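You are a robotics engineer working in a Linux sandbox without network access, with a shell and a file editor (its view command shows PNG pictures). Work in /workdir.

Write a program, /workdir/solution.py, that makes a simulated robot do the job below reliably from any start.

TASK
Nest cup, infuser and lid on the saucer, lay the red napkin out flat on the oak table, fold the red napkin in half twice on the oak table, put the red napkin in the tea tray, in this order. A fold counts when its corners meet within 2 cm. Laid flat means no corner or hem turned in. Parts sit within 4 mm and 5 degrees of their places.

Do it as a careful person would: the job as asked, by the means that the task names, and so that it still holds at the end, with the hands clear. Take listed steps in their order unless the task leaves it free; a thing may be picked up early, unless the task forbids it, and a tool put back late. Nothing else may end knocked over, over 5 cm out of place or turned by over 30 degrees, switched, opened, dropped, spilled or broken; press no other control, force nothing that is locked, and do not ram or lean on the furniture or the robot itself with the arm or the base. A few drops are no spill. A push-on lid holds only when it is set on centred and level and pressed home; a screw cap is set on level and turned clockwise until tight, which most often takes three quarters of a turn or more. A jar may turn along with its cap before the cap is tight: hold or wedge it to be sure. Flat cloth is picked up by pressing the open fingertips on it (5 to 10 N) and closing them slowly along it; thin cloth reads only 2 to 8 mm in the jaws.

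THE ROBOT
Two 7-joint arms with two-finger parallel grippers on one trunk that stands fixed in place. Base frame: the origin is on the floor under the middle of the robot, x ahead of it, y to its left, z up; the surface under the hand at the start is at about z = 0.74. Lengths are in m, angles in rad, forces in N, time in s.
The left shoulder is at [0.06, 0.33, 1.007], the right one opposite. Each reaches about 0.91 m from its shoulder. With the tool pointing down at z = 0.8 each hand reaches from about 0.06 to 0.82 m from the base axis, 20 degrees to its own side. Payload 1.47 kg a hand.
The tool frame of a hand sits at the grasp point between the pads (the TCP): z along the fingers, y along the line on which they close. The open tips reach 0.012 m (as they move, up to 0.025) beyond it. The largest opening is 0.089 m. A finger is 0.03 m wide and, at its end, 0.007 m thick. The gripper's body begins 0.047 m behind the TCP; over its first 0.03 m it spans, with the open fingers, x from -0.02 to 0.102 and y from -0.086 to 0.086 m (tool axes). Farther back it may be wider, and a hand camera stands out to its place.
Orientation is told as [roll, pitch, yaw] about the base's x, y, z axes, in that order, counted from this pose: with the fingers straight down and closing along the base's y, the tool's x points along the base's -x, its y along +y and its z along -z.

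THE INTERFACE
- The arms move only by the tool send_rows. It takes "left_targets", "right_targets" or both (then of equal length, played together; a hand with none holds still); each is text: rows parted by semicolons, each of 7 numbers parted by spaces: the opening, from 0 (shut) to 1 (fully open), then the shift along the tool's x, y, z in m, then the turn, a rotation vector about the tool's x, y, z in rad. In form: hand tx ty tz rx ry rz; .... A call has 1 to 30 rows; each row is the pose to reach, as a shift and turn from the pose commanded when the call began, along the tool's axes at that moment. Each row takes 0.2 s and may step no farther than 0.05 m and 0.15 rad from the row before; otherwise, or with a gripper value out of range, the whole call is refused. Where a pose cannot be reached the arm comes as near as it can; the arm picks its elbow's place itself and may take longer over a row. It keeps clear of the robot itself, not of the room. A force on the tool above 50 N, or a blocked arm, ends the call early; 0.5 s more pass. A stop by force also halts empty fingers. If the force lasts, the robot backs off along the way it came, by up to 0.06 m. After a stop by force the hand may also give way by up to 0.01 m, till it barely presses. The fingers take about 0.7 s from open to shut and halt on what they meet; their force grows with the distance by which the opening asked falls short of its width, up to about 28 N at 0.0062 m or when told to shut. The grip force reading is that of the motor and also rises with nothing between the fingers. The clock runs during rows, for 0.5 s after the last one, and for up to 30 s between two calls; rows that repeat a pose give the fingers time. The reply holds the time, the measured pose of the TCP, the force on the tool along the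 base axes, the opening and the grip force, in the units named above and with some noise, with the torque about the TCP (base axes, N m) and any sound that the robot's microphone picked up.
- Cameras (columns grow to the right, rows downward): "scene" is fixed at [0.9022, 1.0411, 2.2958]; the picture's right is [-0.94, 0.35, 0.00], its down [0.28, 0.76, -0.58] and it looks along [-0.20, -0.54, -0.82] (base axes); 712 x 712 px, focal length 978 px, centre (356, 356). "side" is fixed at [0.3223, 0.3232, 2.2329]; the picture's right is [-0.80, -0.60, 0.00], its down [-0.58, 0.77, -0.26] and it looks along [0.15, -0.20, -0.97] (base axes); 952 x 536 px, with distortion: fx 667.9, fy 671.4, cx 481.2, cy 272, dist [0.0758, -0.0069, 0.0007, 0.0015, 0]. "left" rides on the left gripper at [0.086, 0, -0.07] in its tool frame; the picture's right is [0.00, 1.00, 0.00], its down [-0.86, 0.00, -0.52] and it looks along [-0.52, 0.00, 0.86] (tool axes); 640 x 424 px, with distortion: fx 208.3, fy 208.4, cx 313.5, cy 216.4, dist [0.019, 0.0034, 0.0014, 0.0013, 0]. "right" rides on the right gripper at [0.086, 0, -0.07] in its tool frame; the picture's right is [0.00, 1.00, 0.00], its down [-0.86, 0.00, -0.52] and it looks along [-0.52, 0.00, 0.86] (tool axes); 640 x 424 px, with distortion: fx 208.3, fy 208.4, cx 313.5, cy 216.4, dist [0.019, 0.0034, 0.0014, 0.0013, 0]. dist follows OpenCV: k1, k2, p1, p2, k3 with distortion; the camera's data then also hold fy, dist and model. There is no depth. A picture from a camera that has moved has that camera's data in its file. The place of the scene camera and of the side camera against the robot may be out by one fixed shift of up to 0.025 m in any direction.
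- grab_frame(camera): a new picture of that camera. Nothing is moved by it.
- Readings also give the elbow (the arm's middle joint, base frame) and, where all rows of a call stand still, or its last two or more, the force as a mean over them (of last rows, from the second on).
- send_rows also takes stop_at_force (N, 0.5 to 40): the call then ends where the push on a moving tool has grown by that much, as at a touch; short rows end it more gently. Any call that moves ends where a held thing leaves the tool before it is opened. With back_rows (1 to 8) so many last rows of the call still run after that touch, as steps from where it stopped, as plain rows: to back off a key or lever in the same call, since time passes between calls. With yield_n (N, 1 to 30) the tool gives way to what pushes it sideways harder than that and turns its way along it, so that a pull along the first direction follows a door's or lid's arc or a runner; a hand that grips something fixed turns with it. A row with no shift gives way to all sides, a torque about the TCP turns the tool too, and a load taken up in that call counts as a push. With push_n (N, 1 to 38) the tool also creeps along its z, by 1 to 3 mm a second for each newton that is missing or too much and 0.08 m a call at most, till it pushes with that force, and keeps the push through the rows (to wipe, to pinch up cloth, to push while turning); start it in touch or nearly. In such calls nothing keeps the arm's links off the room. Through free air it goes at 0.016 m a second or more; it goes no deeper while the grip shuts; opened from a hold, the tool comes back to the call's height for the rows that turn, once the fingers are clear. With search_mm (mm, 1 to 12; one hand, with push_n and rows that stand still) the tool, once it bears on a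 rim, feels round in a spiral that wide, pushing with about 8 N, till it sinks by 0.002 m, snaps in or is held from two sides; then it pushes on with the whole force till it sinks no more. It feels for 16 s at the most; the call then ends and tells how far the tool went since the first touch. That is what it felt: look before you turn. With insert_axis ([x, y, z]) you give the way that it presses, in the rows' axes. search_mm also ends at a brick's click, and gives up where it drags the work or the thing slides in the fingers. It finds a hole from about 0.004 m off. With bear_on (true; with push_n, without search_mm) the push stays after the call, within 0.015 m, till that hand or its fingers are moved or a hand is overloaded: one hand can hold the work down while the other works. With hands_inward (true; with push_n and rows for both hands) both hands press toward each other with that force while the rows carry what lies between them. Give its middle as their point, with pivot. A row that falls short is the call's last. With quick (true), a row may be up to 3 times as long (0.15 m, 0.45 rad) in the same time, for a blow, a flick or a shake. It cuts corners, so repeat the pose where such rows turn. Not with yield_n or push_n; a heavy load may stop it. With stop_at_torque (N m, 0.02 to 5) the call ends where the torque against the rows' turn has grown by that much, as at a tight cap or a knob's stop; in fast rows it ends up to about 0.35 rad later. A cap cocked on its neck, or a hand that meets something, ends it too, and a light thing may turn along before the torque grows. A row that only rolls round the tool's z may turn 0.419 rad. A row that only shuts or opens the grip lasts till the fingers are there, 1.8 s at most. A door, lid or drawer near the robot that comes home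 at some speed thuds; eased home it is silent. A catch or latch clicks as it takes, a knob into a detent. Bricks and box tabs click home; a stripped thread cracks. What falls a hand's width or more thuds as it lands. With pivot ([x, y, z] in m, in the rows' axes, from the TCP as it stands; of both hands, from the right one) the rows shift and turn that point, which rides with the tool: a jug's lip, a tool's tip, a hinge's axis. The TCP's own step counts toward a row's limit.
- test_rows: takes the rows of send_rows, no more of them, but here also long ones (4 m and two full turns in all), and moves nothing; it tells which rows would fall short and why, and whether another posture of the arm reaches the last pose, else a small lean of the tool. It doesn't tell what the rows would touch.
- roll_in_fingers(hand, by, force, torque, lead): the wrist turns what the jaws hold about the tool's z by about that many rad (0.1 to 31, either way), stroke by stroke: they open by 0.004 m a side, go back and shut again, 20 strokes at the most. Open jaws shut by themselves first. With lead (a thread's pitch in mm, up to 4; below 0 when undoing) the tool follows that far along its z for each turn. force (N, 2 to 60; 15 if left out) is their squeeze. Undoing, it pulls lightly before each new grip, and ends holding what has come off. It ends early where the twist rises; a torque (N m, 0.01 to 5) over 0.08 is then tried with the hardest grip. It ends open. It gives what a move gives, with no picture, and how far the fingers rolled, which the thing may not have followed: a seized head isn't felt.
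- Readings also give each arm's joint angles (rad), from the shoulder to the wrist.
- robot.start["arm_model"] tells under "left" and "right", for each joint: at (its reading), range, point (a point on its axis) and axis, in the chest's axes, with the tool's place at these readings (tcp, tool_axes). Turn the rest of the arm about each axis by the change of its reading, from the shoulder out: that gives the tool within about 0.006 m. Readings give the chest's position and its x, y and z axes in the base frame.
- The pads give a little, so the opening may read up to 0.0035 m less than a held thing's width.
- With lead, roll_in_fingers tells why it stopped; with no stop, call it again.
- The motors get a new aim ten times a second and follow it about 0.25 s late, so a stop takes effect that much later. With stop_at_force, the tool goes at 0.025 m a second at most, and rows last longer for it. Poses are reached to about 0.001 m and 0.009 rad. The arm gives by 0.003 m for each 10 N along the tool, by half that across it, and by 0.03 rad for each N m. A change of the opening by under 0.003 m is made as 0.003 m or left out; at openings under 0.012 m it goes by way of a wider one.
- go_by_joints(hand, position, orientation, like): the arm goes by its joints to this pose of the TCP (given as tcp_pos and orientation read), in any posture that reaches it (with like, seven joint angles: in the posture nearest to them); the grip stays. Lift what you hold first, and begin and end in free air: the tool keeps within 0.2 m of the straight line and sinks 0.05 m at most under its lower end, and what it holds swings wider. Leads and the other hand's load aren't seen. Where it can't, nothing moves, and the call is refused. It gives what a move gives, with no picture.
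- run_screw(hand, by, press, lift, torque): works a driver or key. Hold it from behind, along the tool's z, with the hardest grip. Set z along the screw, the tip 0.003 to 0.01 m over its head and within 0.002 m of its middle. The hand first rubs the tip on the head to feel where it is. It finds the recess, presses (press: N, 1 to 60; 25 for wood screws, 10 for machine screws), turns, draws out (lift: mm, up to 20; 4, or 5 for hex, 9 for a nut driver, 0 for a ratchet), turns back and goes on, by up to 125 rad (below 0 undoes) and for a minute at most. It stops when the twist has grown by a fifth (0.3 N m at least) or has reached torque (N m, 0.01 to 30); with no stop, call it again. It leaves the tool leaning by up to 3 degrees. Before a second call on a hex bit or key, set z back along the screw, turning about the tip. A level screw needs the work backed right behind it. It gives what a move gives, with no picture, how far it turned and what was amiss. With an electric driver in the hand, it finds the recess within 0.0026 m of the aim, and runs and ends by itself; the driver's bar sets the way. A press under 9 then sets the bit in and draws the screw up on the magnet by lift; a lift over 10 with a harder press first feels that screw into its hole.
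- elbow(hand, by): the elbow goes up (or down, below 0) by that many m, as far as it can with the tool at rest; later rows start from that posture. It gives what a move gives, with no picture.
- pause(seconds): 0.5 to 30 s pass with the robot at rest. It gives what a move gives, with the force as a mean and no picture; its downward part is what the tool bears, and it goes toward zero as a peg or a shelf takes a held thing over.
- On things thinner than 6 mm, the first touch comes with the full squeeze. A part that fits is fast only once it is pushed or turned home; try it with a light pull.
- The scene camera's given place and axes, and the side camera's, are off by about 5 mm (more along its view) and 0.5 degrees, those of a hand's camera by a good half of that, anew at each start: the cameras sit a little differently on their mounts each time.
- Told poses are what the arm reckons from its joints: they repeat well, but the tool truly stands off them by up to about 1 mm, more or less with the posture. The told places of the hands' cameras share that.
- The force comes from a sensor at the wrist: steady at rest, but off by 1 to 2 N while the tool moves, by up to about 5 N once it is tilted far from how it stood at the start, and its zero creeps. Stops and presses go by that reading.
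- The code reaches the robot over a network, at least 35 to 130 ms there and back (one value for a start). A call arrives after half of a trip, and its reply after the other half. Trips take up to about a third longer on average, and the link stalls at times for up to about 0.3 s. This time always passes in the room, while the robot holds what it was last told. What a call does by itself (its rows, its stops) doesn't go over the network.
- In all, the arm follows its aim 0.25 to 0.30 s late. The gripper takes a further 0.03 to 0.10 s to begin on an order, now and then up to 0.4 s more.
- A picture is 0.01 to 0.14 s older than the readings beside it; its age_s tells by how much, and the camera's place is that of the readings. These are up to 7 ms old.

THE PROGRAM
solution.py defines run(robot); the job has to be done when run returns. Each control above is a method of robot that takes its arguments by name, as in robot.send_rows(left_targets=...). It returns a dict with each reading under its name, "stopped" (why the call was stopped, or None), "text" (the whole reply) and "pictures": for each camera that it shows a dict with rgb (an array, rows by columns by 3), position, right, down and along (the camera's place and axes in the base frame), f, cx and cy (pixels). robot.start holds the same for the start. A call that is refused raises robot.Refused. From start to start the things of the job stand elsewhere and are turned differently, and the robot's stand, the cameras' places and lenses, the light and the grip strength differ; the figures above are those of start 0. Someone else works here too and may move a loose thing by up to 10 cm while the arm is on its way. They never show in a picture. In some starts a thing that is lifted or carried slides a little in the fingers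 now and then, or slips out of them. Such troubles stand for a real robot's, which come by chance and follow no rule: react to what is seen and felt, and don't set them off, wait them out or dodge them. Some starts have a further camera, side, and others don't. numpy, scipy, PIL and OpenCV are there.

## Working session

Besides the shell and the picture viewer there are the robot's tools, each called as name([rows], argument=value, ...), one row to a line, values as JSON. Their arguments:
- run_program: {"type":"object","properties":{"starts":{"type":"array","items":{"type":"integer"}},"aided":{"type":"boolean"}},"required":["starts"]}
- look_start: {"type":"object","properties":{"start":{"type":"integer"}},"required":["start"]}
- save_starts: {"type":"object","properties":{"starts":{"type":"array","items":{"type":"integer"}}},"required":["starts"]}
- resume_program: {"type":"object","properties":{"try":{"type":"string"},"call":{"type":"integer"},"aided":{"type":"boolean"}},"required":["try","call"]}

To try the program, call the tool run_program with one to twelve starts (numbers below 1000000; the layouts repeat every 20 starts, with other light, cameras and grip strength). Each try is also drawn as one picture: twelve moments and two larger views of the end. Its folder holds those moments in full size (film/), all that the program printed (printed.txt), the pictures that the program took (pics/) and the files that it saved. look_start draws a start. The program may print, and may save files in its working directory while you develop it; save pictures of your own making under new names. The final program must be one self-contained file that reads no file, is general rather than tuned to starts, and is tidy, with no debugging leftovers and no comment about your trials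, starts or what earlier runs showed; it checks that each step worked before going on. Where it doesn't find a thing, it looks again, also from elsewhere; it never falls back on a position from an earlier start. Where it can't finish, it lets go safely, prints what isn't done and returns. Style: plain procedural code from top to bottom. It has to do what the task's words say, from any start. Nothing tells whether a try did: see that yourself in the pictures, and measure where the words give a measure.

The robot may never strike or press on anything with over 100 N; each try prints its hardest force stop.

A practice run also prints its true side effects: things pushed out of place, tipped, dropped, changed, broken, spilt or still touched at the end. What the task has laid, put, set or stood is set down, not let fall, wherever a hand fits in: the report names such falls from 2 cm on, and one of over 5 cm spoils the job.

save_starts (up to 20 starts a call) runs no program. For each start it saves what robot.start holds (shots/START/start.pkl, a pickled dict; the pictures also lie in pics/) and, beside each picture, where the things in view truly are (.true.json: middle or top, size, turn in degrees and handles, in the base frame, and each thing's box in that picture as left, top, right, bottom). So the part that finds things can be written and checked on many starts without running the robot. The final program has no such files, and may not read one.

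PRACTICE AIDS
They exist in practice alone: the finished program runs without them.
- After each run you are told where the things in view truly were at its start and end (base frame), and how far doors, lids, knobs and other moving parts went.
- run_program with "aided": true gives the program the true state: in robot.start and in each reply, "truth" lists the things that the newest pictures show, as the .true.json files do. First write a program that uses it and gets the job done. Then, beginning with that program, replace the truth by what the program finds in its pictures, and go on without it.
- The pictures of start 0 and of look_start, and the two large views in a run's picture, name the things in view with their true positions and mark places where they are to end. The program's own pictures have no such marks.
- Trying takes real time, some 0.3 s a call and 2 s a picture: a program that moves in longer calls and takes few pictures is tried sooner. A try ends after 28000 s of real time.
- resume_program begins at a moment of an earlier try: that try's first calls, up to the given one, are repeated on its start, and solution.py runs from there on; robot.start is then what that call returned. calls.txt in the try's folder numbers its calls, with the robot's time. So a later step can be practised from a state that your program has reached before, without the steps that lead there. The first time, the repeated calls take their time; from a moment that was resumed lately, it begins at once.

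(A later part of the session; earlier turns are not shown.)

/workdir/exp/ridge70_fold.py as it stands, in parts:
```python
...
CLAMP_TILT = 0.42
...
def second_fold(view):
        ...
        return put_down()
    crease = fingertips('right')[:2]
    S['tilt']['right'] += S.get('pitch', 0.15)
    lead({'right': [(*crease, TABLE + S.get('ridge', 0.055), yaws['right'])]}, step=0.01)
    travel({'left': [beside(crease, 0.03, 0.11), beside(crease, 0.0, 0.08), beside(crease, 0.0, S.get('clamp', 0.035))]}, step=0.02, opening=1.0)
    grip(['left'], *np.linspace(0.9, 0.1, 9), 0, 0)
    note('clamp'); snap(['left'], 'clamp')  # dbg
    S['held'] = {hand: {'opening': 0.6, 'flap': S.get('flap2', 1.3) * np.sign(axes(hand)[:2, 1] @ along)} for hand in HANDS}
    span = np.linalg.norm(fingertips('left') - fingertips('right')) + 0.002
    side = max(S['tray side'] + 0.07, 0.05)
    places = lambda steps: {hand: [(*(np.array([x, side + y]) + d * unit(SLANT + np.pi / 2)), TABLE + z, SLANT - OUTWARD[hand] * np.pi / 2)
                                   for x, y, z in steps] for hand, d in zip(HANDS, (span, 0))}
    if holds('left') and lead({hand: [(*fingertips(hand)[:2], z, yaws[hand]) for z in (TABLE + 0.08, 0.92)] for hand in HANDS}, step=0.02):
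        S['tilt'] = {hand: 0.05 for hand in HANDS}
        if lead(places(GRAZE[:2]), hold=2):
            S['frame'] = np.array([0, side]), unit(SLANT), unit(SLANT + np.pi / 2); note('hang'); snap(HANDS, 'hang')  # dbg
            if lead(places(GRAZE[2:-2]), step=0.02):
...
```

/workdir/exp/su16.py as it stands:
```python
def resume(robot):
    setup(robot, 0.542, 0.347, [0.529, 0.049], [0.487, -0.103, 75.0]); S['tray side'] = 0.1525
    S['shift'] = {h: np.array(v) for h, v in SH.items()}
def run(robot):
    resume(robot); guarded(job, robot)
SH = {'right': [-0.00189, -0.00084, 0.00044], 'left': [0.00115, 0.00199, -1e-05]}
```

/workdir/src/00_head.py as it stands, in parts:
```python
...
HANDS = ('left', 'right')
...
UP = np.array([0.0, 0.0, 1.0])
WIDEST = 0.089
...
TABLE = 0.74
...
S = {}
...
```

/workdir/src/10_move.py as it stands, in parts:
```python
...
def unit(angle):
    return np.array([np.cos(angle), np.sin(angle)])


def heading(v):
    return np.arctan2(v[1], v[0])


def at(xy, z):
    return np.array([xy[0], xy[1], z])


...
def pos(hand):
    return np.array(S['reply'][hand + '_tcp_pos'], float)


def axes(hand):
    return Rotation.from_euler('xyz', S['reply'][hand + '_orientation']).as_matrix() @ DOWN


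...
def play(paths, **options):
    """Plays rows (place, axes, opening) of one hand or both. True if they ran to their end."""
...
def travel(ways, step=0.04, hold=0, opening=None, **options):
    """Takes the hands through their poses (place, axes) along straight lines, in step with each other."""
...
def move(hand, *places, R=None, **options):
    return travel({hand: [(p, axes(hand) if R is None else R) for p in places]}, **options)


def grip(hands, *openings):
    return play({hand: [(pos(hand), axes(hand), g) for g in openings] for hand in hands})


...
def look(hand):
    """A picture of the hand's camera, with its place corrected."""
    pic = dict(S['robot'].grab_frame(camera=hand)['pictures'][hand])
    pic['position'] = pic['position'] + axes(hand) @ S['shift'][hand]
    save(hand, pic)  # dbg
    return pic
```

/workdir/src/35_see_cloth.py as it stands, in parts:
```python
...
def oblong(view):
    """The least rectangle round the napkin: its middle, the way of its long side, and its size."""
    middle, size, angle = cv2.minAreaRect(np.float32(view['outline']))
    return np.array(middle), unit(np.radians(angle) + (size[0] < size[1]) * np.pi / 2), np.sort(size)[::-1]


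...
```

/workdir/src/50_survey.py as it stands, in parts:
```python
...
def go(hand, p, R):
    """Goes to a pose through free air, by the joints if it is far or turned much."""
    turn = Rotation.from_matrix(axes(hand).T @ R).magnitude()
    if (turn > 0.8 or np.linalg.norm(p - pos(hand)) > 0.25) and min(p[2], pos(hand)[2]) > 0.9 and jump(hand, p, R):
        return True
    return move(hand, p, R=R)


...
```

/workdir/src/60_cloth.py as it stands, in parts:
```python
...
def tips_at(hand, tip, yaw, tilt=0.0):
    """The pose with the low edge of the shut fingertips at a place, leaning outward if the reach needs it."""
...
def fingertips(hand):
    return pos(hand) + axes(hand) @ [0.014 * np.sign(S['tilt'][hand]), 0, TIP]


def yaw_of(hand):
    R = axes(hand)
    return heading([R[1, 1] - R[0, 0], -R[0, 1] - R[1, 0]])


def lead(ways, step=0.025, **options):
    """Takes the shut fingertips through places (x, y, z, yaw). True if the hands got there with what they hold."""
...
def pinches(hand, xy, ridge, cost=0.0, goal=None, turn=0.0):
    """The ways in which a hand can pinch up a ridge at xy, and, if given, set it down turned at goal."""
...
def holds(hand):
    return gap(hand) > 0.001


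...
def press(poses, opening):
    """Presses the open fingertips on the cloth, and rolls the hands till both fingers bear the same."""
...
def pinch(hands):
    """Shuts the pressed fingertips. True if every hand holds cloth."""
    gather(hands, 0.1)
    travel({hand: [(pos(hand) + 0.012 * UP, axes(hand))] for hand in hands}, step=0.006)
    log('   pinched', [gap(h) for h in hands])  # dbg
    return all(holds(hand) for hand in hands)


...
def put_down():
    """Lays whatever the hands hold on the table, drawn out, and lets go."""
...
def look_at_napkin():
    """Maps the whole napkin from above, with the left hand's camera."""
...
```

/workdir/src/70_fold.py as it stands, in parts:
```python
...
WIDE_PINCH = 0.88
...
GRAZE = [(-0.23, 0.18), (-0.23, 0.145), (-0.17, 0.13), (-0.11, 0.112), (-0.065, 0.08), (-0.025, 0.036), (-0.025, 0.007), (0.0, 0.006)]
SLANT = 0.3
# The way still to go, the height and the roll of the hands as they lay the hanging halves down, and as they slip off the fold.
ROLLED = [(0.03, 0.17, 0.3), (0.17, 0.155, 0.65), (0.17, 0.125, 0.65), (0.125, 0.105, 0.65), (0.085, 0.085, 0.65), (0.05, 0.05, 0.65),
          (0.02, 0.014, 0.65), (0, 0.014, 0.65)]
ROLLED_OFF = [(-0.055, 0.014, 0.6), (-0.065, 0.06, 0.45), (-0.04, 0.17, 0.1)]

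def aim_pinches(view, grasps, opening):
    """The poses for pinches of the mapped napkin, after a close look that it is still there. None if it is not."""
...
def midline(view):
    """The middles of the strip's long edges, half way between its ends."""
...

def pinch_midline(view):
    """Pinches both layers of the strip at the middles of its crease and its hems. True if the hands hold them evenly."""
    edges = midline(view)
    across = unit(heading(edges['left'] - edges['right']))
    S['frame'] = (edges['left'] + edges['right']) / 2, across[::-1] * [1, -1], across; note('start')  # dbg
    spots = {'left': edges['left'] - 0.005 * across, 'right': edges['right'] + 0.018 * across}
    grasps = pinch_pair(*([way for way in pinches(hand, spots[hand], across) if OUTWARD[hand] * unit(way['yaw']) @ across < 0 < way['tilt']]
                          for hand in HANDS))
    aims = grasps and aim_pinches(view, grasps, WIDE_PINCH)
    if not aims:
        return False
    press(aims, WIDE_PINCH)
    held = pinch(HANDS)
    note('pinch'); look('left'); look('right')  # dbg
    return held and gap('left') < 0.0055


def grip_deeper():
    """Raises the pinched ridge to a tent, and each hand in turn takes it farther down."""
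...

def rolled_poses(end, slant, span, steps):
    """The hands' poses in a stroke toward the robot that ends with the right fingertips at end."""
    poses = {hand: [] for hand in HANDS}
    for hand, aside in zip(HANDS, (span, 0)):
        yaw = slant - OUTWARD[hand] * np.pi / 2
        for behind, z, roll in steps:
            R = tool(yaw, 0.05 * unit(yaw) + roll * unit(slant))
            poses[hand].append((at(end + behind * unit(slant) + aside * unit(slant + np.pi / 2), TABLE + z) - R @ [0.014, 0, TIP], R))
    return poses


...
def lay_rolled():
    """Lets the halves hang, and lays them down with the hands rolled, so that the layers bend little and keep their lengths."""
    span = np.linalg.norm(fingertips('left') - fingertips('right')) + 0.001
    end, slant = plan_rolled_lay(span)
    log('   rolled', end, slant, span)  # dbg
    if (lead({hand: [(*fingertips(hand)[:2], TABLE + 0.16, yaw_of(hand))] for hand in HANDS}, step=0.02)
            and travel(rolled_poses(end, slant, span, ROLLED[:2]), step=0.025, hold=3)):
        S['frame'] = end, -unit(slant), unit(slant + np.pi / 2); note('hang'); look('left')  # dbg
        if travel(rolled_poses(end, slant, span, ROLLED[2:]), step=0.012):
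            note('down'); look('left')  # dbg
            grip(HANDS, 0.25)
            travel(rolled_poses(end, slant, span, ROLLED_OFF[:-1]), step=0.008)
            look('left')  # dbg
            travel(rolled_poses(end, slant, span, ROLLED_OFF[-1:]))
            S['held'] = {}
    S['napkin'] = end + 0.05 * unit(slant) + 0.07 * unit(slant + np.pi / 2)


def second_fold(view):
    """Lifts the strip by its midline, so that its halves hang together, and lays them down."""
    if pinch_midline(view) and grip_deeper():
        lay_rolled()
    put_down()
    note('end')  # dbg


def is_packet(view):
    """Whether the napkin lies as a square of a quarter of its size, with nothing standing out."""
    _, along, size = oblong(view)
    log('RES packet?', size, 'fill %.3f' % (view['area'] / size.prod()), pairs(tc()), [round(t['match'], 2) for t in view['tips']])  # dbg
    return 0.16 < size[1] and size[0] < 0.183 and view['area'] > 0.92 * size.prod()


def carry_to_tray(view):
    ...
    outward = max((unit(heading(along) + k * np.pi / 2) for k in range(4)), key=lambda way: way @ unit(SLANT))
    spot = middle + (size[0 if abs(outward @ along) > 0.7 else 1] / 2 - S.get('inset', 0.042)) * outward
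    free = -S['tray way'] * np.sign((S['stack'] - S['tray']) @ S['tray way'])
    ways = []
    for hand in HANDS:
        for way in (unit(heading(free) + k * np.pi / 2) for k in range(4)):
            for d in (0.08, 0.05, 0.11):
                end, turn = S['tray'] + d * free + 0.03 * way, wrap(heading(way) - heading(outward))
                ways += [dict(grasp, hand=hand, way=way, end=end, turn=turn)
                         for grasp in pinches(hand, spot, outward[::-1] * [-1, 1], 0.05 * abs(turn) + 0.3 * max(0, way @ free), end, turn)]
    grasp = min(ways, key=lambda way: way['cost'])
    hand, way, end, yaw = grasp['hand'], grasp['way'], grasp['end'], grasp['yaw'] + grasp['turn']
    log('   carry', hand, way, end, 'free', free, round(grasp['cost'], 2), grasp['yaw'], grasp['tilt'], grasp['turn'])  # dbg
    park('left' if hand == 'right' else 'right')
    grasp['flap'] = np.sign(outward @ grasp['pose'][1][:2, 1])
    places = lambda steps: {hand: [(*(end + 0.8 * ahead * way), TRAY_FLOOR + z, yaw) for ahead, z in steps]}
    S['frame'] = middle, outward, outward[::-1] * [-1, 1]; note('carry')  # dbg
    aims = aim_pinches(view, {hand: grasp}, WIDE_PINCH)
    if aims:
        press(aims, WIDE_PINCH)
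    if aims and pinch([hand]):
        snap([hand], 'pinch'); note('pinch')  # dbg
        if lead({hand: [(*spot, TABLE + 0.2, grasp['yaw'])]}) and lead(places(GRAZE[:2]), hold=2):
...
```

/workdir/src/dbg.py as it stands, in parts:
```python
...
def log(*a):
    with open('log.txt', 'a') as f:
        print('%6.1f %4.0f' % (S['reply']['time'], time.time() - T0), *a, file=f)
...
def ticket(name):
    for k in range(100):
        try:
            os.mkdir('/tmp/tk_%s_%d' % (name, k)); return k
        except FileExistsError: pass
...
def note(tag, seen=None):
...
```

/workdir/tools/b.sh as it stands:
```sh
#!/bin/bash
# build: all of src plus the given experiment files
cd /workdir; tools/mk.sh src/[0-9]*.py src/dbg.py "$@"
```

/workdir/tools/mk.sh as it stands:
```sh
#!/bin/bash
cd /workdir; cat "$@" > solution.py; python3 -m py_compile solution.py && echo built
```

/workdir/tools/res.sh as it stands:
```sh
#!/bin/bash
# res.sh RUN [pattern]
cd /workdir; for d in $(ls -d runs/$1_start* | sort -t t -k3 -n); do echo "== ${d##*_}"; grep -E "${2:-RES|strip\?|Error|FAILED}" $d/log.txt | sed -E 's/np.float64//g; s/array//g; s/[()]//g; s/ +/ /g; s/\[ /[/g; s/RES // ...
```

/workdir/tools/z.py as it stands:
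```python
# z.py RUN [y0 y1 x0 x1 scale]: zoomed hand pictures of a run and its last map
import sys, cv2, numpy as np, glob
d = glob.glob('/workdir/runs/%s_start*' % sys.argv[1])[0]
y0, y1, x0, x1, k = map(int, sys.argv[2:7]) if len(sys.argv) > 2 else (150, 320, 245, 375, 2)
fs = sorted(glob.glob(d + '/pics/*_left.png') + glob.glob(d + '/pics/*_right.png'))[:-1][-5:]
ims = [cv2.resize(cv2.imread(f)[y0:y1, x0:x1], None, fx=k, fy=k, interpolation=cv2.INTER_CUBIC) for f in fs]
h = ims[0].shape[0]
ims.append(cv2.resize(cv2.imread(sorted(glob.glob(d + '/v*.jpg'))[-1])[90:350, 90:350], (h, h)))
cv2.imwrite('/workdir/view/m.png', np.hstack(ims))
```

View /workdir/view/m.png

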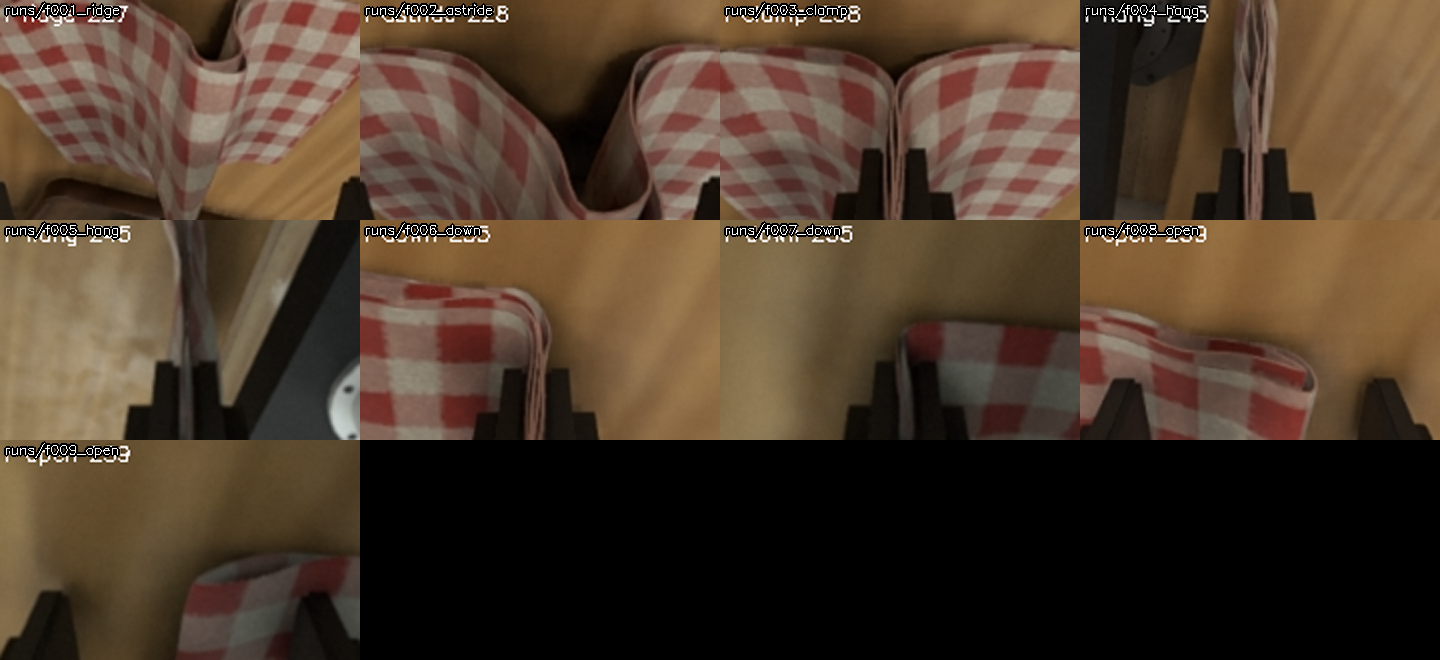

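```bash
cd /workdir && sed -n '1080,1118p' runs/129_start16/solution.py | cut -c1-200
```

```text
def second_fold(view):
    """The right hand raises a ridge of both layers from the crease, the left one clamps it at the hems, and they lay the halves together."""
    middle, along, size = oblong(view)
    along = along * np.sign(along[0])
    across = along[::-1] * [-1, 1]
    spots = {'left': middle + (size[1] / 2 - 0.024) * across, 'right': middle - (size[1] / 2 - 0.017) * across}
    yaws = {hand: heading(-OUTWARD[hand] * across) for hand in HANDS}
    ways = [way for way in pinches('right', spots['right'], across) if unit(way['yaw']) @ across > 0 and way['tilt'] >= 0]
    S['tilt']['left'] = S.get('lt', 0.35)
    over = lambda out, z: tips_at('left', at(spots['left'] + out * across, TABLE + z), yaws['left'], S['tilt']['left'])
    go('left', *over(0.09, 0.17))
    if not (ways and pinch_flat(view, {'right': min(ways, key=lambda way: way['cost'])}, WIDE_PINCH)):
        return put_down()
    lead({'right': [(*fingertips('right')[:2], TABLE + S.get('ridge', 0.07), yaws['right'])]}, step=0.01)
    spots['left'] = spots['left'] + (fingertips('right')[:2] - spots['right'])
    travel({'left': [over(0.03, 0.11)]}, opening=1.0)
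    note('ridge'); snap(['left'], 'ridge')  # dbg
    travel({'left': [over(0.0, 0.08), over(0.0, S.get('clamp', 0.04))]}, step=0.02)
    snap(['left'], 'astride')  # dbg
    grip(['left'], *np.linspace(0.9, 0.1, 9), 0, 0)
    S['held']['left'] = {'opening': WIDE_PINCH}
    note('clamp'); snap(['left'], 'clamp')  # dbg
    for hand in HANDS:
        S['held'][hand]['flap'] = np.sign(axes(hand)[:2, 1] @ along)
    span = np.linalg.norm(fingertips('left') - fingertips('right')) + S.get('spread', 0.002)
    side, turn = max(S['tray side'] + 0.07, 0.05), 0.26
    places = lambda steps: {hand: [(*(np.array([x, side + y]) + d * unit(turn + np.pi / 2)), TABLE + z, turn - OUTWARD[hand] * np.pi / 2) for x, y, z in steps]
                            for hand, d in zip(HANDS, (span, 0))}
    path = S['path']
    lifted = lead({hand: [(*fingertips(hand)[:2], z, yaws[hand]) for z in (TABLE + 0.08, 0.92)] for hand in HANDS}, step=0.02)
    S['tilt'] = {hand: 0.05 for hand in HANDS}
    if lifted and lead(places([(*path[0][:2], 0.18), path[0]]), hold=2):
        S['frame'] = np.array([0, side]), unit(turn), unit(turn + np.pi / 2)  # dbg
        note('hang'); snap(HANDS, 'hang'); log(S['reply']['left_wrist_force'])  # dbg
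        for step in path[1:-2]:
            lead(places([step]), step=0.02)
            note('lay')  # dbg
        lead(places(path[-2:]), step=0.008)
        note('down')  # dbg
```

```bash
cd /workdir && cp src/70_fold.py exp/regrip70_fold.py && python - <<'E'
s=open('src/70_fold.py').read()
a=s.index("def pinch_midline"); b=s.index("def rolled_poses")
new='''def raise_ridge(view):
    """The right hand pinches the middle of the strip's crease and raises a ridge across it, which the left hand clamps at the hems."""
    edges = midline(view)
    across = unit(heading(edges['left'] - edges['right']))
    S['frame'] = (edges['left'] + edges['right']) / 2, across[::-1] * [1, -1], across; note('start')  # dbg
    crease = edges['right'] + 0.018 * across
    ways = [way for way in pinches('right', crease, across) if unit(way['yaw']) @ across > 0 and way['tilt'] > 0]
    S['tilt']['left'] = CLAMP_TILT
    beside = lambda out, z: tips_at('left', at(crease + (CLAMP_SPAN + out) * across, TABLE + z), heading(-across), CLAMP_TILT)
    go('left', *beside(0.09, 0.18))
    aims = ways and aim_pinches(view, {'right': min(ways, key=lambda way: way['cost'])}, WIDE_PINCH)
    if not aims:
        return False
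    press(aims, WIDE_PINCH)
    if not pinch(['right']):
        return False
    note('pinch'); look('right')  # dbg
    crease = fingertips('right')[:2]
    lead({'right': [(*crease, TABLE + S.get('ridge', 0.07), yaw_of('right'))]}, step=0.01)
    travel({'left': [beside(0.03, 0.11)]}, opening=1.0)
    note('ridge'); look('left')  # dbg
    travel({'left': [beside(0.0, 0.08), beside(0.0, S.get('clamp', 0.04))]}, step=0.02)
    grip(['left'], *np.linspace(0.9, 0.1, 9), 0, 0)
    note('clamp'); look('left')  # dbg
    S['held']['left'] = {'opening': WIDE_PINCH}
    if S.get('deeper', 0):
        p, R = pos('right'), axes('right')
        lead({hand: [(*fingertips(hand)[:2], TABLE + 0.07, yaw_of(hand))] for hand in HANDS}, step=0.01)
        play({'right': [(p, R, 0.45)] + [(p - S['deeper'] * UP, R, g) for g in (0.45, 0.45, 0.25, 0.1, 0, 0)]})
        note('deeper')  # dbg
    return all(holds(hand) for hand in HANDS)


'''
s=s[:a]+new+s[b:]
s=s.replace("if pinch_midline(view) and grip_deeper():","if raise_ridge(view):")
s=s.replace("SLANT = 0.3\n","SLANT = 0.3\nCLAMP_TILT, CLAMP_SPAN = 0.35, 0.128\n")
s=s.replace("span = np.linalg.norm(fingertips('left') - fingertips('right')) + 0.001","span = np.linalg.norm(fingertips('left') - fingertips('right')) + 0.002")
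s=s.replace("ROLLED_OFF = [(-0.055, 0.014, 0.6), (-0.065, 0.06, 0.45), (-0.04, 0.17, 0.1)]","ROLLED_OFF = [(-0.045, 0.014, 0.5), (-0.05, 0.06, 0.3), (0.02, 0.17, 0.0)]")
s=s.replace("grasp['flap'] = np.sign(outward @ grasp['pose'][1][:2, 1])","grasp['flap'] = np.sign(outward @ grasp['pose'][1][:2, 1])")
s=s.replace("ways += [dict(grasp, hand=hand, way=way, end=end, turn=turn)","ways += [dict(grasp, hand=hand, way=way, goal=end, turn=turn)").replace("grasp['way'], grasp['end'],","grasp['way'], grasp['goal'],")
open('src/70_fold.py','w').write(s)
E
cat > exp/m12.py <<'E'
CASES = [dict(ridge=0.07, clamp=0.04), dict(ridge=0.07, clamp=0.022, deeper=0.016), dict(ridge=0.09, clamp=0.04, deeper=0.016)]
def job(robot):
    S.update(CASES[ticket('m12a')]); S['top'] = np.array([2, 3, 0, 1])
    S['napkin'] = np.array([0.49, 0.30])
    view = look_at_napkin()
    second_fold(view)
    is_packet(look_at_napkin())
E
tools/b.sh exp/m12.py exp/su16.py; grep -h "S\['top'\]\|S\['order'\]" exp/m[5-7].py | head -3
```

```text
built
    log('RES', S['order'], np.linalg.norm(between))
```

resume_program(try="116_start16", call=122, aided=true)

```text
start 16: the program ran to its end; ended at 270 s after 43 calls; force stops 0; side effects: none; picture: runs/165_start16/film.png
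truly, at the start (base frame, m): green cup middle [0.439, -0.069, 0.783], turned 75.0 degrees; steel infuser middle [0.545, -0.098, 0.777], turned 75.0 degrees; green lid middle [0.466, -0.18, 0.761], turned 75.0 degrees; red napkin middle [0.625, 0.385, 0.756], its own corners [[0.659, 0.438, 0.74], [0.722, 0.393, 0.747], [0.698, 0.253, 0.741], [0.494, 0.433, 0.741]], 34% lying open; oak table top [0.624, -0.085, 0.74], turned 90.0 degrees; tea tray top [0.487, -0.103, 0.746], turned -105.0 degrees; tea tray middle [0.487, -0.103, 0.751], turned -105.0 degrees; saucer middle [0.529, 0.049, 0.752], turned 75.0 degrees
truly, at the end (base frame, m): green cup middle [0.439, -0.069, 0.783], turned 75.0 degrees; steel infuser middle [0.545, -0.098, 0.777], turned 75.0 degrees; green lid middle [0.466, -0.18, 0.761], turned 75.0 degrees; red napkin middle [0.515, 0.257, 0.749], its own corners [[0.602, 0.273, 0.74], [0.548, 0.285, 0.741], [0.539, 0.348, 0.741], [0.572, 0.348, 0.743]], 28% lying open; oak table top [0.624, -0.085, 0.74], turned 90.0 degrees; tea tray top [0.487, -0.103, 0.746], turned -105.0 degrees; saucer middle [0.529, 0.049, 0.752], turned 75.0 degrees; tea tray middle [0.487, -0.103, 0.751], turned -105.0 degrees
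```

resume_program(try="116_start16", call=122, aided=true)

```text
start 16: the program ran to its end; ended at 283 s after 46 calls; force stops 0; side effects: none; picture: runs/166_start16/film.png
truly, at the start (base frame, m): green cup middle [0.439, -0.069, 0.783], turned 75.0 degrees; steel infuser middle [0.545, -0.098, 0.777], turned 75.0 degrees; green lid middle [0.466, -0.18, 0.761], turned 75.0 degrees; red napkin middle [0.625, 0.385, 0.756], its own corners [[0.659, 0.438, 0.74], [0.722, 0.393, 0.747], [0.698, 0.253, 0.741], [0.494, 0.433, 0.741]], 34% lying open; oak table top [0.624, -0.085, 0.74], turned 90.0 degrees; tea tray top [0.487, -0.103, 0.746], turned -105.0 degrees; tea tray middle [0.487, -0.103, 0.751], turned -105.0 degrees; saucer middle [0.529, 0.049, 0.752], turned 75.0 degrees
truly, at the end (base frame, m): green cup middle [0.439, -0.069, 0.783], turned 75.0 degrees; steel infuser middle [0.545, -0.098, 0.777], turned 75.0 degrees; green lid middle [0.466, -0.18, 0.761], turned 75.0 degrees; red napkin middle [0.501, 0.259, 0.746], its own corners [[0.585, 0.296, 0.741], [0.559, 0.348, 0.741], [0.53, 0.366, 0.741], [0.555, 0.351, 0.741]], 30% lying open; oak table top [0.624, -0.085, 0.74], turned 90.0 degrees; tea tray top [0.487, -0.103, 0.746], turned -105.0 degrees; saucer middle [0.529, 0.049, 0.752], turned 75.0 degrees; tea tray middle [0.487, -0.103, 0.751], turned -105.0 degrees
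```

```bash
cd /workdir && for r in 165 166; do tools/res.sh $r "RES|stop|uneven|Error" 150; done; python tools/z.py 166 110 330 215 415 1
```

```text
== start16
start a [-169 -168 164 169] s [76 71 82 81] z [1 10 1 1] max 338 tip [-65 13] 0.0424 0.0421
uneven [-0.14]
uneven [0.03]
pinch a [-152 -151 155 159] s [51 45 49 48] z [1 11 2 1] max 311 tip [0 153] 0.0424 0.0029
ridge a [-122 -121 132 135] s [49 43 37 35] z [1 9 2 1] max 258 tip [0 92] 0.0889 0.0029
clamp a [-121 -120 125 131] s [49 44 42 38] z [1 7 2 1] max 252 tip [0 64] 0.0021 0.0029
hang a [-132 -162 -191 -158] s [81 135 132 53] z [1 21 26 1] max 89 tip [-169 134] 0.0021 0.0029
down a [-100 -100 -132 -151] s [71 135 131 51] z [1 1 5 1] max 98 tip [0 135] 0.0021 0.0029
end a [-100 -100 -133 -151] s [71 135 130 51] z [1 1 3 0] max 98 tip [-20 134] 0.0221 0.0216
packet? [0.205 0.189] fill 0.814 [33. 55. 64. 67. 81. 98.] [0.87, 0.49, 0.79, 0.27, 0.74, 0.54]
== start16
start a [-169 -168 164 169] s [76 71 82 81] z [1 10 1 1] max 338 tip [-65 13] 0.0424 0.0421
uneven [-0.14]
uneven [0.03]
pinch a [-151 -151 155 159] s [52 45 50 49] z [1 11 2 1] max 310 tip [0 153] 0.0424 0.0029
ridge a [-120 -119 131 135] s [48 43 35 34] z [1 9 2 1] max 256 tip [1 92] 0.0889 0.0029
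clamp a [-109 -110 115 124] s [53 49 45 39] z [1 9 2 1] max 234 tip [1 62] 0.0023 0.0029
deeper a [-61 -64 77 124] s [88 86 59 41] z [1 7 1 1] max 194 tip [0 63] 0.0023 0.0081
hang a [-178 -169 -187 -138] s [136 132 138 69] z [36 41 48 1] max 96 tip [-170 131] 0.0023 0.0081
down a [-117 -91 -114 -137] s [132 153 136 77] z [1 1 1 1] max 89 tip [-1 129] 0.0029 0.0081
end a [-120 -94 -116 -138] s [132 154 135 76] z [1 1 1 1] max 89 tip [-20 130] 0.0216 0.0221
packet? [0.2085 0.2069] fill 0.784 [5. 29. 34. 58. 63. 89.] [0.85, 0.48, 0.77, 0.7, 0.47, 0.73]
```

```bash
cd /workdir && python - <<'E'
import cv2,glob,numpy as np
rows=[]
for r in (165,166):
    fs=sorted(glob.glob('runs/%d_start16/pics/*_left.png'%r)+glob.glob('runs/%d_start16/pics/*_right.png'%r))[2:6]
    rows.append(np.hstack([cv2.resize(cv2.imread(f)[120:330,190:440],None,fx=1.5,fy=1.5,interpolation=cv2.INTER_CUBIC) for f in fs]))
cv2.imwrite('view/m.png',np.vstack(rows))
E
```

```text
(no output)
```

View /workdir/view/m.png

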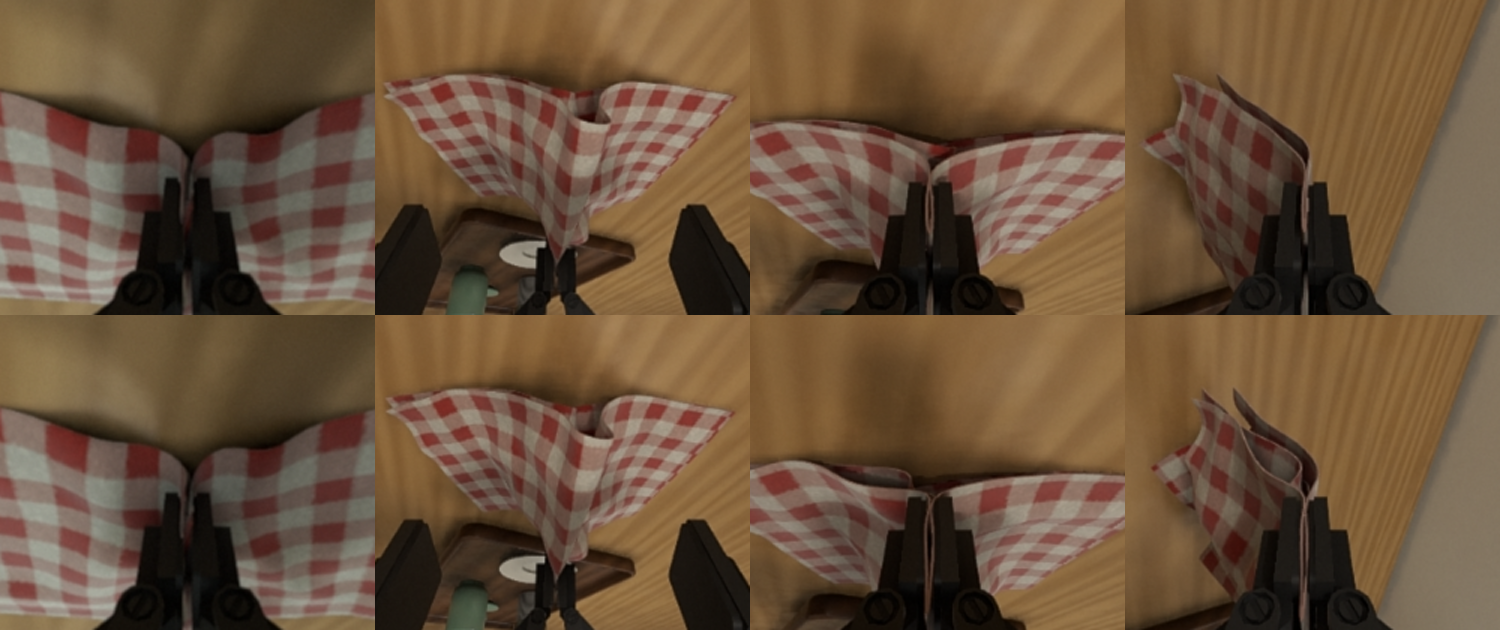

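```bash
cd /workdir && cp src/70_fold.py exp/ridge2_70_fold.py && cp exp/regrip70_fold.py src/70_fold.py && python - <<'E'
s=open('src/70_fold.py').read()
s=s.replace("ROLLED_OFF = [(-0.055, 0.014, 0.6), (-0.065, 0.06, 0.45), (-0.04, 0.17, 0.1)]","ROLLED_OFF = [(-0.045, 0.014, 0.5), (-0.05, 0.06, 0.3), (0.02, 0.17, 0.0)]")
s=s.replace("ways += [dict(grasp, hand=hand, way=way, end=end, turn=turn)","ways += [dict(grasp, hand=hand, way=way, goal=end, turn=turn)").replace("grasp['way'], grasp['end'],","grasp['way'], grasp['goal'],")
open('src/70_fold.py','w').write(s)
E
cat > exp/m13.py <<'E'
# quarter turns of the pinched edge from the hems' end, inset, offset to the left of it, opening
CASES = [(2, 0.045, 0.0, 0.7), (0, 0.05, 0.055, 0.55), (3, 0.04, 0.0, 0.7), (2, 0.045, 0.055, 0.7), (0, 0.052, 0.0, 0.6)]
def job(robot):
    k, inset, aside, op = CASES[ticket('m13a')]; log('RES case', k, inset, aside, op)
    S['order'] = [1, 2, 3, 0]; S['tilt'] = {hand: 0.2 for hand in HANDS}
    lay_rolled(); put_down()
    view = look_at_napkin(); is_packet(view)
    middle, along, size = oblong(view)
    hems = max((unit(heading(along) + k * np.pi / 2) for k in range(4)), key=lambda way: way @ unit(SLANT))
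    outward = unit(heading(hems) + k * np.pi / 2); left = outward[::-1] * [-1, 1]
    spot = middle + (size[0 if abs(outward @ along) > 0.7 else 1] / 2 - inset) * outward + aside * left
    S['frame'] = middle, hems, hems[::-1] * [-1, 1]; note('carry')
    hand = 'left'
    ways = pinches(hand, spot, left)
    if aside: ways = [w for w in ways if w['tilt'] * (unit(w['yaw']) @ left) < 0]
    grasp = min(ways, key=lambda way: way['cost']); yaw = grasp['yaw']; log('RES grasp', yaw, grasp['tilt'])
    grasp['flap'] = np.sign(outward @ grasp['pose'][1][:2, 1])
    aims = aim_pinches(view, {hand: grasp}, op)
    press(aims, op); pinch([hand]); note('pinch'); look(hand)
    end = np.array([0.56, 0.34]) + 0.05 * outward
    way = unit(heading(outward) + 0.5 * aside / 0.055)
    places = lambda steps: {hand: [(*(end + 0.8 * ahead * way), TABLE + z * (1.2 if aside and z > 0.05 else 1), yaw) for ahead, z in steps]}
    lead({hand: [(*spot, TABLE + 0.22, yaw)]}); lead(places(GRAZE[:2]), hold=2); note('hang'); look(hand)
    lead(places(GRAZE[2:-2]), step=0.02); lead(places(GRAZE[-2:]), step=0.008); note('down'); look(hand)
    put_down(); note('end')
    S['napkin'] = end - 0.04 * outward; is_packet(look_at_napkin())
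E
tools/b.sh exp/m13.py exp/su16.py
```

```text
built
```

resume_program(try="162_start16", call=147, aided=true)

```text
start 16: the program ran to its end; ended at 318 s after 46 calls; force stops 0; side effects: none; picture: runs/167_start16/film.png
truly, at the start (base frame, m): green cup middle [0.439, -0.069, 0.783], turned 75.0 degrees; steel infuser middle [0.545, -0.098, 0.777], turned 75.0 degrees; green lid middle [0.466, -0.18, 0.761], turned 75.0 degrees; red napkin middle [0.625, 0.385, 0.756], its own corners [[0.659, 0.438, 0.74], [0.722, 0.393, 0.747], [0.698, 0.253, 0.741], [0.494, 0.433, 0.741]], 34% lying open; oak table top [0.624, -0.085, 0.74], turned 90.0 degrees; tea tray top [0.487, -0.103, 0.746], turned -105.0 degrees; tea tray middle [0.487, -0.103, 0.751], turned -105.0 degrees; saucer middle [0.529, 0.049, 0.752], turned 75.0 degrees
truly, at the end (base frame, m): green cup middle [0.439, -0.069, 0.783], turned 75.0 degrees; steel infuser middle [0.545, -0.098, 0.777], turned 75.0 degrees; green lid middle [0.466, -0.18, 0.761], turned 75.0 degrees; red napkin middle [0.593, 0.337, 0.755], its own corners [[0.593, 0.332, 0.741], [0.591, 0.327, 0.741], [0.616, 0.41, 0.742], [0.595, 0.426, 0.741]], 21% lying open; oak table top [0.624, -0.085, 0.74], turned 90.0 degrees; tea tray top [0.487, -0.103, 0.746], turned -105.0 degrees; tea tray middle [0.487, -0.103, 0.751], turned -105.0 degrees; saucer middle [0.529, 0.049, 0.752], turned 75.0 degrees
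```

resume_program(try="162_start16", call=147, aided=true)

```text
start 16: the program ran to its end; ended at 319 s after 49 calls; force stops 0; side effects: none; picture: runs/168_start16/film.png
truly, at the start (base frame, m): green cup middle [0.439, -0.069, 0.783], turned 75.0 degrees; steel infuser middle [0.545, -0.098, 0.777], turned 75.0 degrees; green lid middle [0.466, -0.18, 0.761], turned 75.0 degrees; red napkin middle [0.625, 0.385, 0.756], its own corners [[0.659, 0.438, 0.74], [0.722, 0.393, 0.747], [0.698, 0.253, 0.741], [0.494, 0.433, 0.741]], 34% lying open; oak table top [0.624, -0.085, 0.74], turned 90.0 degrees; tea tray top [0.487, -0.103, 0.746], turned -105.0 degrees; tea tray middle [0.487, -0.103, 0.751], turned -105.0 degrees; saucer middle [0.529, 0.049, 0.752], turned 75.0 degrees
truly, at the end (base frame, m): green cup middle [0.439, -0.069, 0.783], turned 75.0 degrees; steel infuser middle [0.545, -0.098, 0.777], turned 75.0 degrees; green lid middle [0.466, -0.18, 0.761], turned 75.0 degrees; red napkin middle [0.556, 0.27, 0.751], its own corners [[0.625, 0.377, 0.741], [0.518, 0.331, 0.741], [0.51, 0.329, 0.741], [0.641, 0.385, 0.746]], 28% lying open; oak table top [0.624, -0.085, 0.74], turned 90.0 degrees; tea tray top [0.487, -0.103, 0.746], turned -105.0 degrees; tea tray middle [0.487, -0.103, 0.751], turned -105.0 degrees; saucer middle [0.529, 0.049, 0.752], turned 75.0 degrees
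```

resume_program(try="162_start16", call=147, aided=true)

```text
start 16: the program ran to its end; ended at 322 s after 47 calls; force stops 0; side effects: none; picture: runs/169_start16/film.png
truly, at the start (base frame, m): green cup middle [0.439, -0.069, 0.783], turned 75.0 degrees; steel infuser middle [0.545, -0.098, 0.777], turned 75.0 degrees; green lid middle [0.466, -0.18, 0.761], turned 75.0 degrees; red napkin middle [0.625, 0.385, 0.756], its own corners [[0.659, 0.438, 0.74], [0.722, 0.393, 0.747], [0.698, 0.253, 0.741], [0.494, 0.433, 0.741]], 34% lying open; oak table top [0.624, -0.085, 0.74], turned 90.0 degrees; tea tray top [0.487, -0.103, 0.746], turned -105.0 degrees; tea tray middle [0.487, -0.103, 0.751], turned -105.0 degrees; saucer middle [0.529, 0.049, 0.752], turned 75.0 degrees
truly, at the end (base frame, m): green cup middle [0.439, -0.069, 0.783], turned 75.0 degrees; steel infuser middle [0.545, -0.098, 0.777], turned 75.0 degrees; green lid middle [0.466, -0.18, 0.761], turned 75.0 degrees; red napkin middle [0.537, 0.341, 0.751], its own corners [[0.654, 0.392, 0.741], [0.484, 0.353, 0.741], [0.469, 0.365, 0.741], [0.627, 0.405, 0.742]], 27% lying open; oak table top [0.624, -0.085, 0.74], turned 90.0 degrees; tea tray top [0.487, -0.103, 0.746], turned -105.0 degrees; tea tray middle [0.487, -0.103, 0.751], turned -105.0 degrees; saucer middle [0.529, 0.049, 0.752], turned 75.0 degrees
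```

```bash
cd /workdir && for r in 167 168 169; do tools/res.sh $r "RES|stop|Error" 130 | sed '3,4d'; done; python - <<'E'
import cv2,glob,numpy as np
rows=[]
for r in (167,168,169):
    fs=sorted(glob.glob('runs/%d_start16/pics/*_left.png'%r))[-4:-1]
    rows.append(np.hstack([cv2.imread(f)[60:330,150:480] for f in fs]+[cv2.imread(sorted(glob.glob('runs/%d_start16/v*.jpg'%r))[-1])[85:355,85:355]]))
cv2.imwrite('view/m.png',np.vstack(rows))
E
```

```text
== start16
case 2 0.045 0.0 0.7
packet? [0.1793 0.1767] fill 0.935 [4. 8. 11. 12. 15. 15.] [0.72, 0.79, 0.95, 0.45]
carry a [86 75 77 90] s [78 79 86 78] z [1 1 4 1] max 15 tip [-39 10] 0.0224 0.0224
grasp 1.753907327154988 0
pinch a [83 74 63 82] s [77 78 78 76] z [1 1 5 2] max 20 tip [-44 1] 0.0125 0.0224
hang a [112 159 251 114] s [40 114 101 40] z [1 3 34 1] max 155 tip [216 52] 0.0125 0.0224
down a [110 153 137 113] s [35 113 129 39] z [1 2 1 1] max 98 tip [31 53] 0.0125 0.0224
end a [109 149 131 112] s [34 111 131 39] z [1 2 1 1] max 99 tip [-3 52] 0.0692 0.0224
packet? [0.187 0.1605] fill 0.826 [5. 26. 81. 87. 94. 99.] [0.69, 0.53, 0.74, 0.47]
== start16
case 0 0.05 0.055 0.55
packet? [0.1795 0.1756] fill 0.940 [4. 8. 10. 12. 14. 15.] [0.74, 0.77, 0.95, 0.41]
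carry a [86 76 77 90] s [77 78 85 78] z [1 1 4 2] max 15 tip [-39 10] 0.0224 0.0224
grasp 1.7434779888520746 -0.2
pinch a [77 68 60 72] s [75 77 64 76] z [1 1 27 2] max 33 tip [40 53] 0.0023 0.0224
hang a [38 29 -8 2] s [50 50 -18 -20] z [3 1 181 149] max 196 tip [-30 -35] 0.0023 0.0224
down a [39 29 152 156] s [51 51 63 75] z [1 1 21 1] max 129 tip [131 54] 0.0023 0.0224
end a [38 29 168 151] s [51 51 83 78] z [1 1 6 1] max 143 tip [157 53] 0.0559 0.0224
packet? [0.2284 0.174 ] fill 0.813 [8. 19. 116. 125. 134. 143.] [0.49, 0.79, 0.38, 0.68, 0.7]
== start16
case 3 0.04 0.0 0.7
packet? [0.18 0.1772] fill 0.932 [4. 7. 11. 12. 15. 15.] [0.74, 0.77, 0.96, 0.42]
carry a [86 75 77 90] s [78 80 85 78] z [1 1 4 1] max 15 tip [-39 9] 0.0224 0.0224
grasp 3.3067415312141684 0
pinch a [85 75 74 91] s [64 65 52 47] z [3 1 5 2] max 24 tip [-2 -50] 0.0029 0.0224
hang a [17 1 125 143] s [104 115 218 224] z [1 1 29 36] max 182 tip [80 187] 0.0029 0.0224
down a [8 -5 158 180] s [81 95 105 80] z [1 1 1 3] max 186 tip [81 4] 0.0029 0.0224
end a [8 -5 157 182] s [79 93 106 89] z [1 1 2 1] max 187 tip [81 -30] 0.0689 0.0224
packet? [0.2594 0.1781] fill 0.656 [19. 30. 152. 163. 174. 187.] [0.91, 0.76, 0.51, 0.58]
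```

View /workdir/view/m.png

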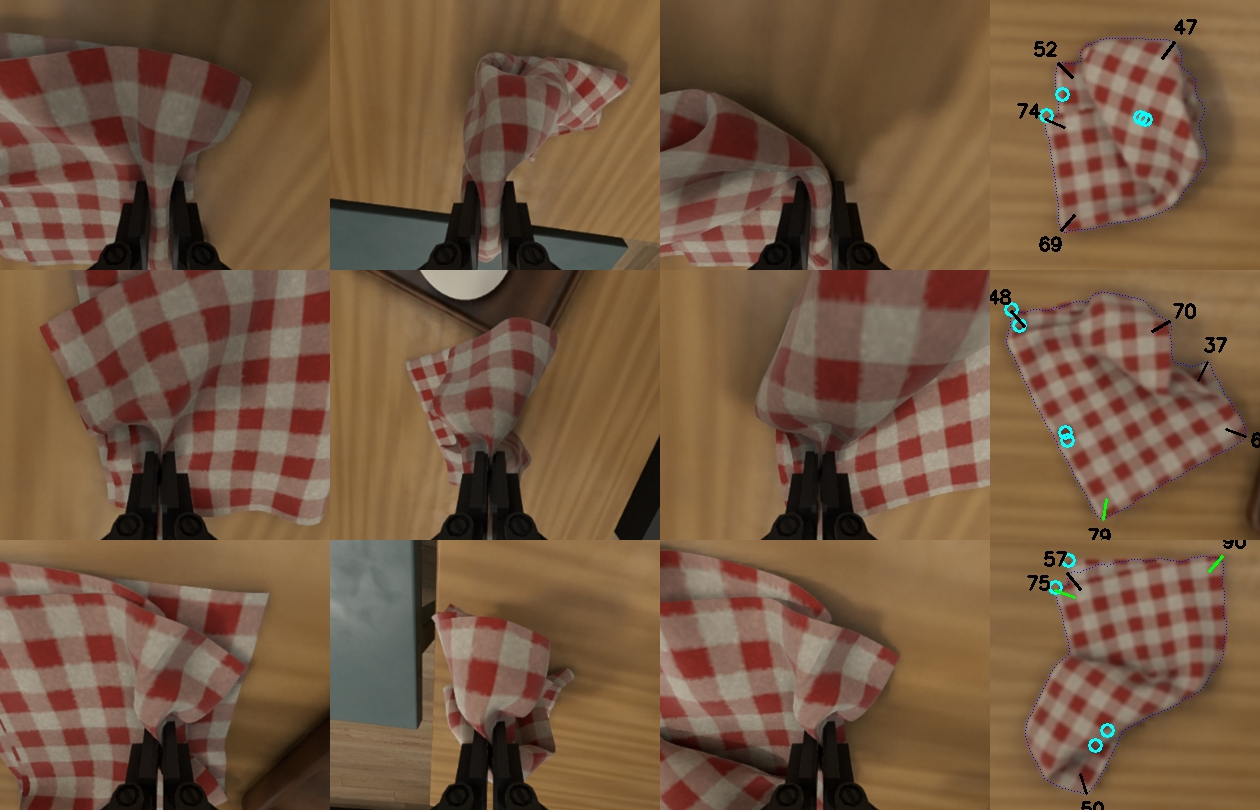

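```bash
cd /workdir && cat > exp/m13.py <<'E'
# quarter turns of the pinched edge from the hems' end, share of the closing made by the outer finger, opening
CASES = [(2, 1.0, 0.55), (2, 0.5, 0.8), (2, 1.0, 0.8), (0, 1.0, 0.7)]
def job(robot):
    k, share, op = CASES[ticket('m13b')]; log('RES case', k, share, op)
    S['order'] = [1, 2, 3, 0]; S['tilt'] = {hand: 0.2 for hand in HANDS}
    lay_rolled(); put_down()
    view = look_at_napkin(); is_packet(view)
    middle, along, size = oblong(view)
    hems = max((unit(heading(along) + k * np.pi / 2) for k in range(4)), key=lambda way: way @ unit(SLANT))
    outward = unit(heading(hems) + k * np.pi / 2); left = outward[::-1] * [-1, 1]
    a, s = np.array([outward, left]) @ (view['outline'] - middle).T
    spot = middle + (a[abs(s) < 0.02].max() + 0.005 - op * WIDEST / 2) * outward
    S['frame'] = middle, hems, hems[::-1] * [-1, 1]; note('carry')
    hand = 'left'
    grasp = min(pinches(hand, spot, left), key=lambda way: way['cost']); yaw = grasp['yaw']; log('RES grasp', yaw, grasp['tilt'])
    grasp['flap'] = np.sign(outward @ grasp['pose'][1][:2, 1])
    aims = aim_pinches(view, {hand: grasp}, op)
    press(aims, op); look(hand)
    p, R = pos(hand), axes(hand); R1 = aims[hand][1]
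    gs = [*np.linspace(op, 0.1, round((op - 0.1) / 0.06) + 1), 0, 0]
    play({hand: [(p - at(outward, 0) * (2 * share - 1) * (op - g) * WIDEST / 2, R, g) for g in gs]}, push_n=7)
    move(hand, pos(hand) + 0.012 * UP, step=0.006)
    note('pinch'); look(hand)
    end = np.array([0.56, 0.34]) + 0.05 * outward
    places = lambda steps: {hand: [(*(end + 0.8 * ahead * outward), TABLE + z, yaw) for ahead, z in steps]}
    lead({hand: [(*spot, TABLE + 0.22, yaw)]}); lead(places(GRAZE[:2]), hold=2); note('hang'); look(hand)
    lead(places(GRAZE[2:-2]), step=0.02); lead(places(GRAZE[-2:]), step=0.008); note('down'); look(hand)
    put_down(); note('end')
    S['napkin'] = end - 0.04 * outward; is_packet(look_at_napkin())
E
tools/b.sh exp/m13.py exp/su16.py
cat > tools/c.py <<'E'
import cv2,glob,numpy as np,sys
rows=[]
for r in sys.argv[1:]:
    d=glob.glob('/workdir/runs/%s_start*'%r)[0]
    fs=sorted(glob.glob(d+'/pics/*_left.png')+glob.glob(d+'/pics/*_right.png'))[-5:-1]
    rows.append(np.hstack([cv2.imread(f)[80:320,180:450] for f in fs]+[cv2.imread(sorted(glob.glob(d+'/v*.jpg'))[-1])[100:340,100:340]]))
cv2.imwrite('/workdir/view/m.png',np.vstack(rows))
E
```

```text
built
```

resume_program(try="162_start16", call=147, aided=true)

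```text
start 16: the program ran to its end; ended at 318 s after 48 calls; force stops 0; side effects: none; picture: runs/170_start16/film.png
truly, at the start (base frame, m): green cup middle [0.439, -0.069, 0.783], turned 75.0 degrees; steel infuser middle [0.545, -0.098, 0.777], turned 75.0 degrees; green lid middle [0.466, -0.18, 0.761], turned 75.0 degrees; red napkin middle [0.625, 0.385, 0.756], its own corners [[0.659, 0.438, 0.74], [0.722, 0.393, 0.747], [0.698, 0.253, 0.741], [0.494, 0.433, 0.741]], 34% lying open; oak table top [0.624, -0.085, 0.74], turned 90.0 degrees; tea tray top [0.487, -0.103, 0.746], turned -105.0 degrees; tea tray middle [0.487, -0.103, 0.751], turned -105.0 degrees; saucer middle [0.529, 0.049, 0.752], turned 75.0 degrees
truly, at the end (base frame, m): green cup middle [0.439, -0.069, 0.783], turned 75.0 degrees; steel infuser middle [0.545, -0.098, 0.777], turned 75.0 degrees; green lid middle [0.466, -0.18, 0.761], turned 75.0 degrees; red napkin middle [0.572, 0.345, 0.744], its own corners [[0.653, 0.42, 0.741], [0.64, 0.44, 0.744], [0.631, 0.443, 0.741], [0.632, 0.426, 0.745]], 27% lying open; oak table top [0.624, -0.085, 0.74], turned 90.0 degrees; tea tray top [0.487, -0.103, 0.746], turned -105.0 degrees; tea tray middle [0.487, -0.103, 0.751], turned -105.0 degrees; saucer middle [0.529, 0.049, 0.752], turned 75.0 degrees
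```

resume_program(try="162_start16", call=147, aided=true)

```text
start 16: the program ran to its end; ended at 323 s after 49 calls; force stops 0; side effects: none; picture: runs/171_start16/film.png
truly, at the start (base frame, m): green cup middle [0.439, -0.069, 0.783], turned 75.0 degrees; steel infuser middle [0.545, -0.098, 0.777], turned 75.0 degrees; green lid middle [0.466, -0.18, 0.761], turned 75.0 degrees; red napkin middle [0.625, 0.385, 0.756], its own corners [[0.659, 0.438, 0.74], [0.722, 0.393, 0.747], [0.698, 0.253, 0.741], [0.494, 0.433, 0.741]], 34% lying open; oak table top [0.624, -0.085, 0.74], turned 90.0 degrees; tea tray top [0.487, -0.103, 0.746], turned -105.0 degrees; tea tray middle [0.487, -0.103, 0.751], turned -105.0 degrees; saucer middle [0.529, 0.049, 0.752], turned 75.0 degrees
truly, at the end (base frame, m): green cup middle [0.439, -0.069, 0.783], turned 75.0 degrees; steel infuser middle [0.545, -0.098, 0.777], turned 75.0 degrees; green lid middle [0.466, -0.18, 0.761], turned 75.0 degrees; red napkin middle [0.533, 0.335, 0.748], its own corners [[0.59, 0.429, 0.743], [0.584, 0.423, 0.742], [0.574, 0.419, 0.741], [0.576, 0.429, 0.745]], 22% lying open; oak table top [0.624, -0.085, 0.74], turned 90.0 degrees; tea tray top [0.487, -0.103, 0.746], turned -105.0 degrees; tea tray middle [0.487, -0.103, 0.751], turned -105.0 degrees; saucer middle [0.529, 0.049, 0.752], turned 75.0 degrees
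```

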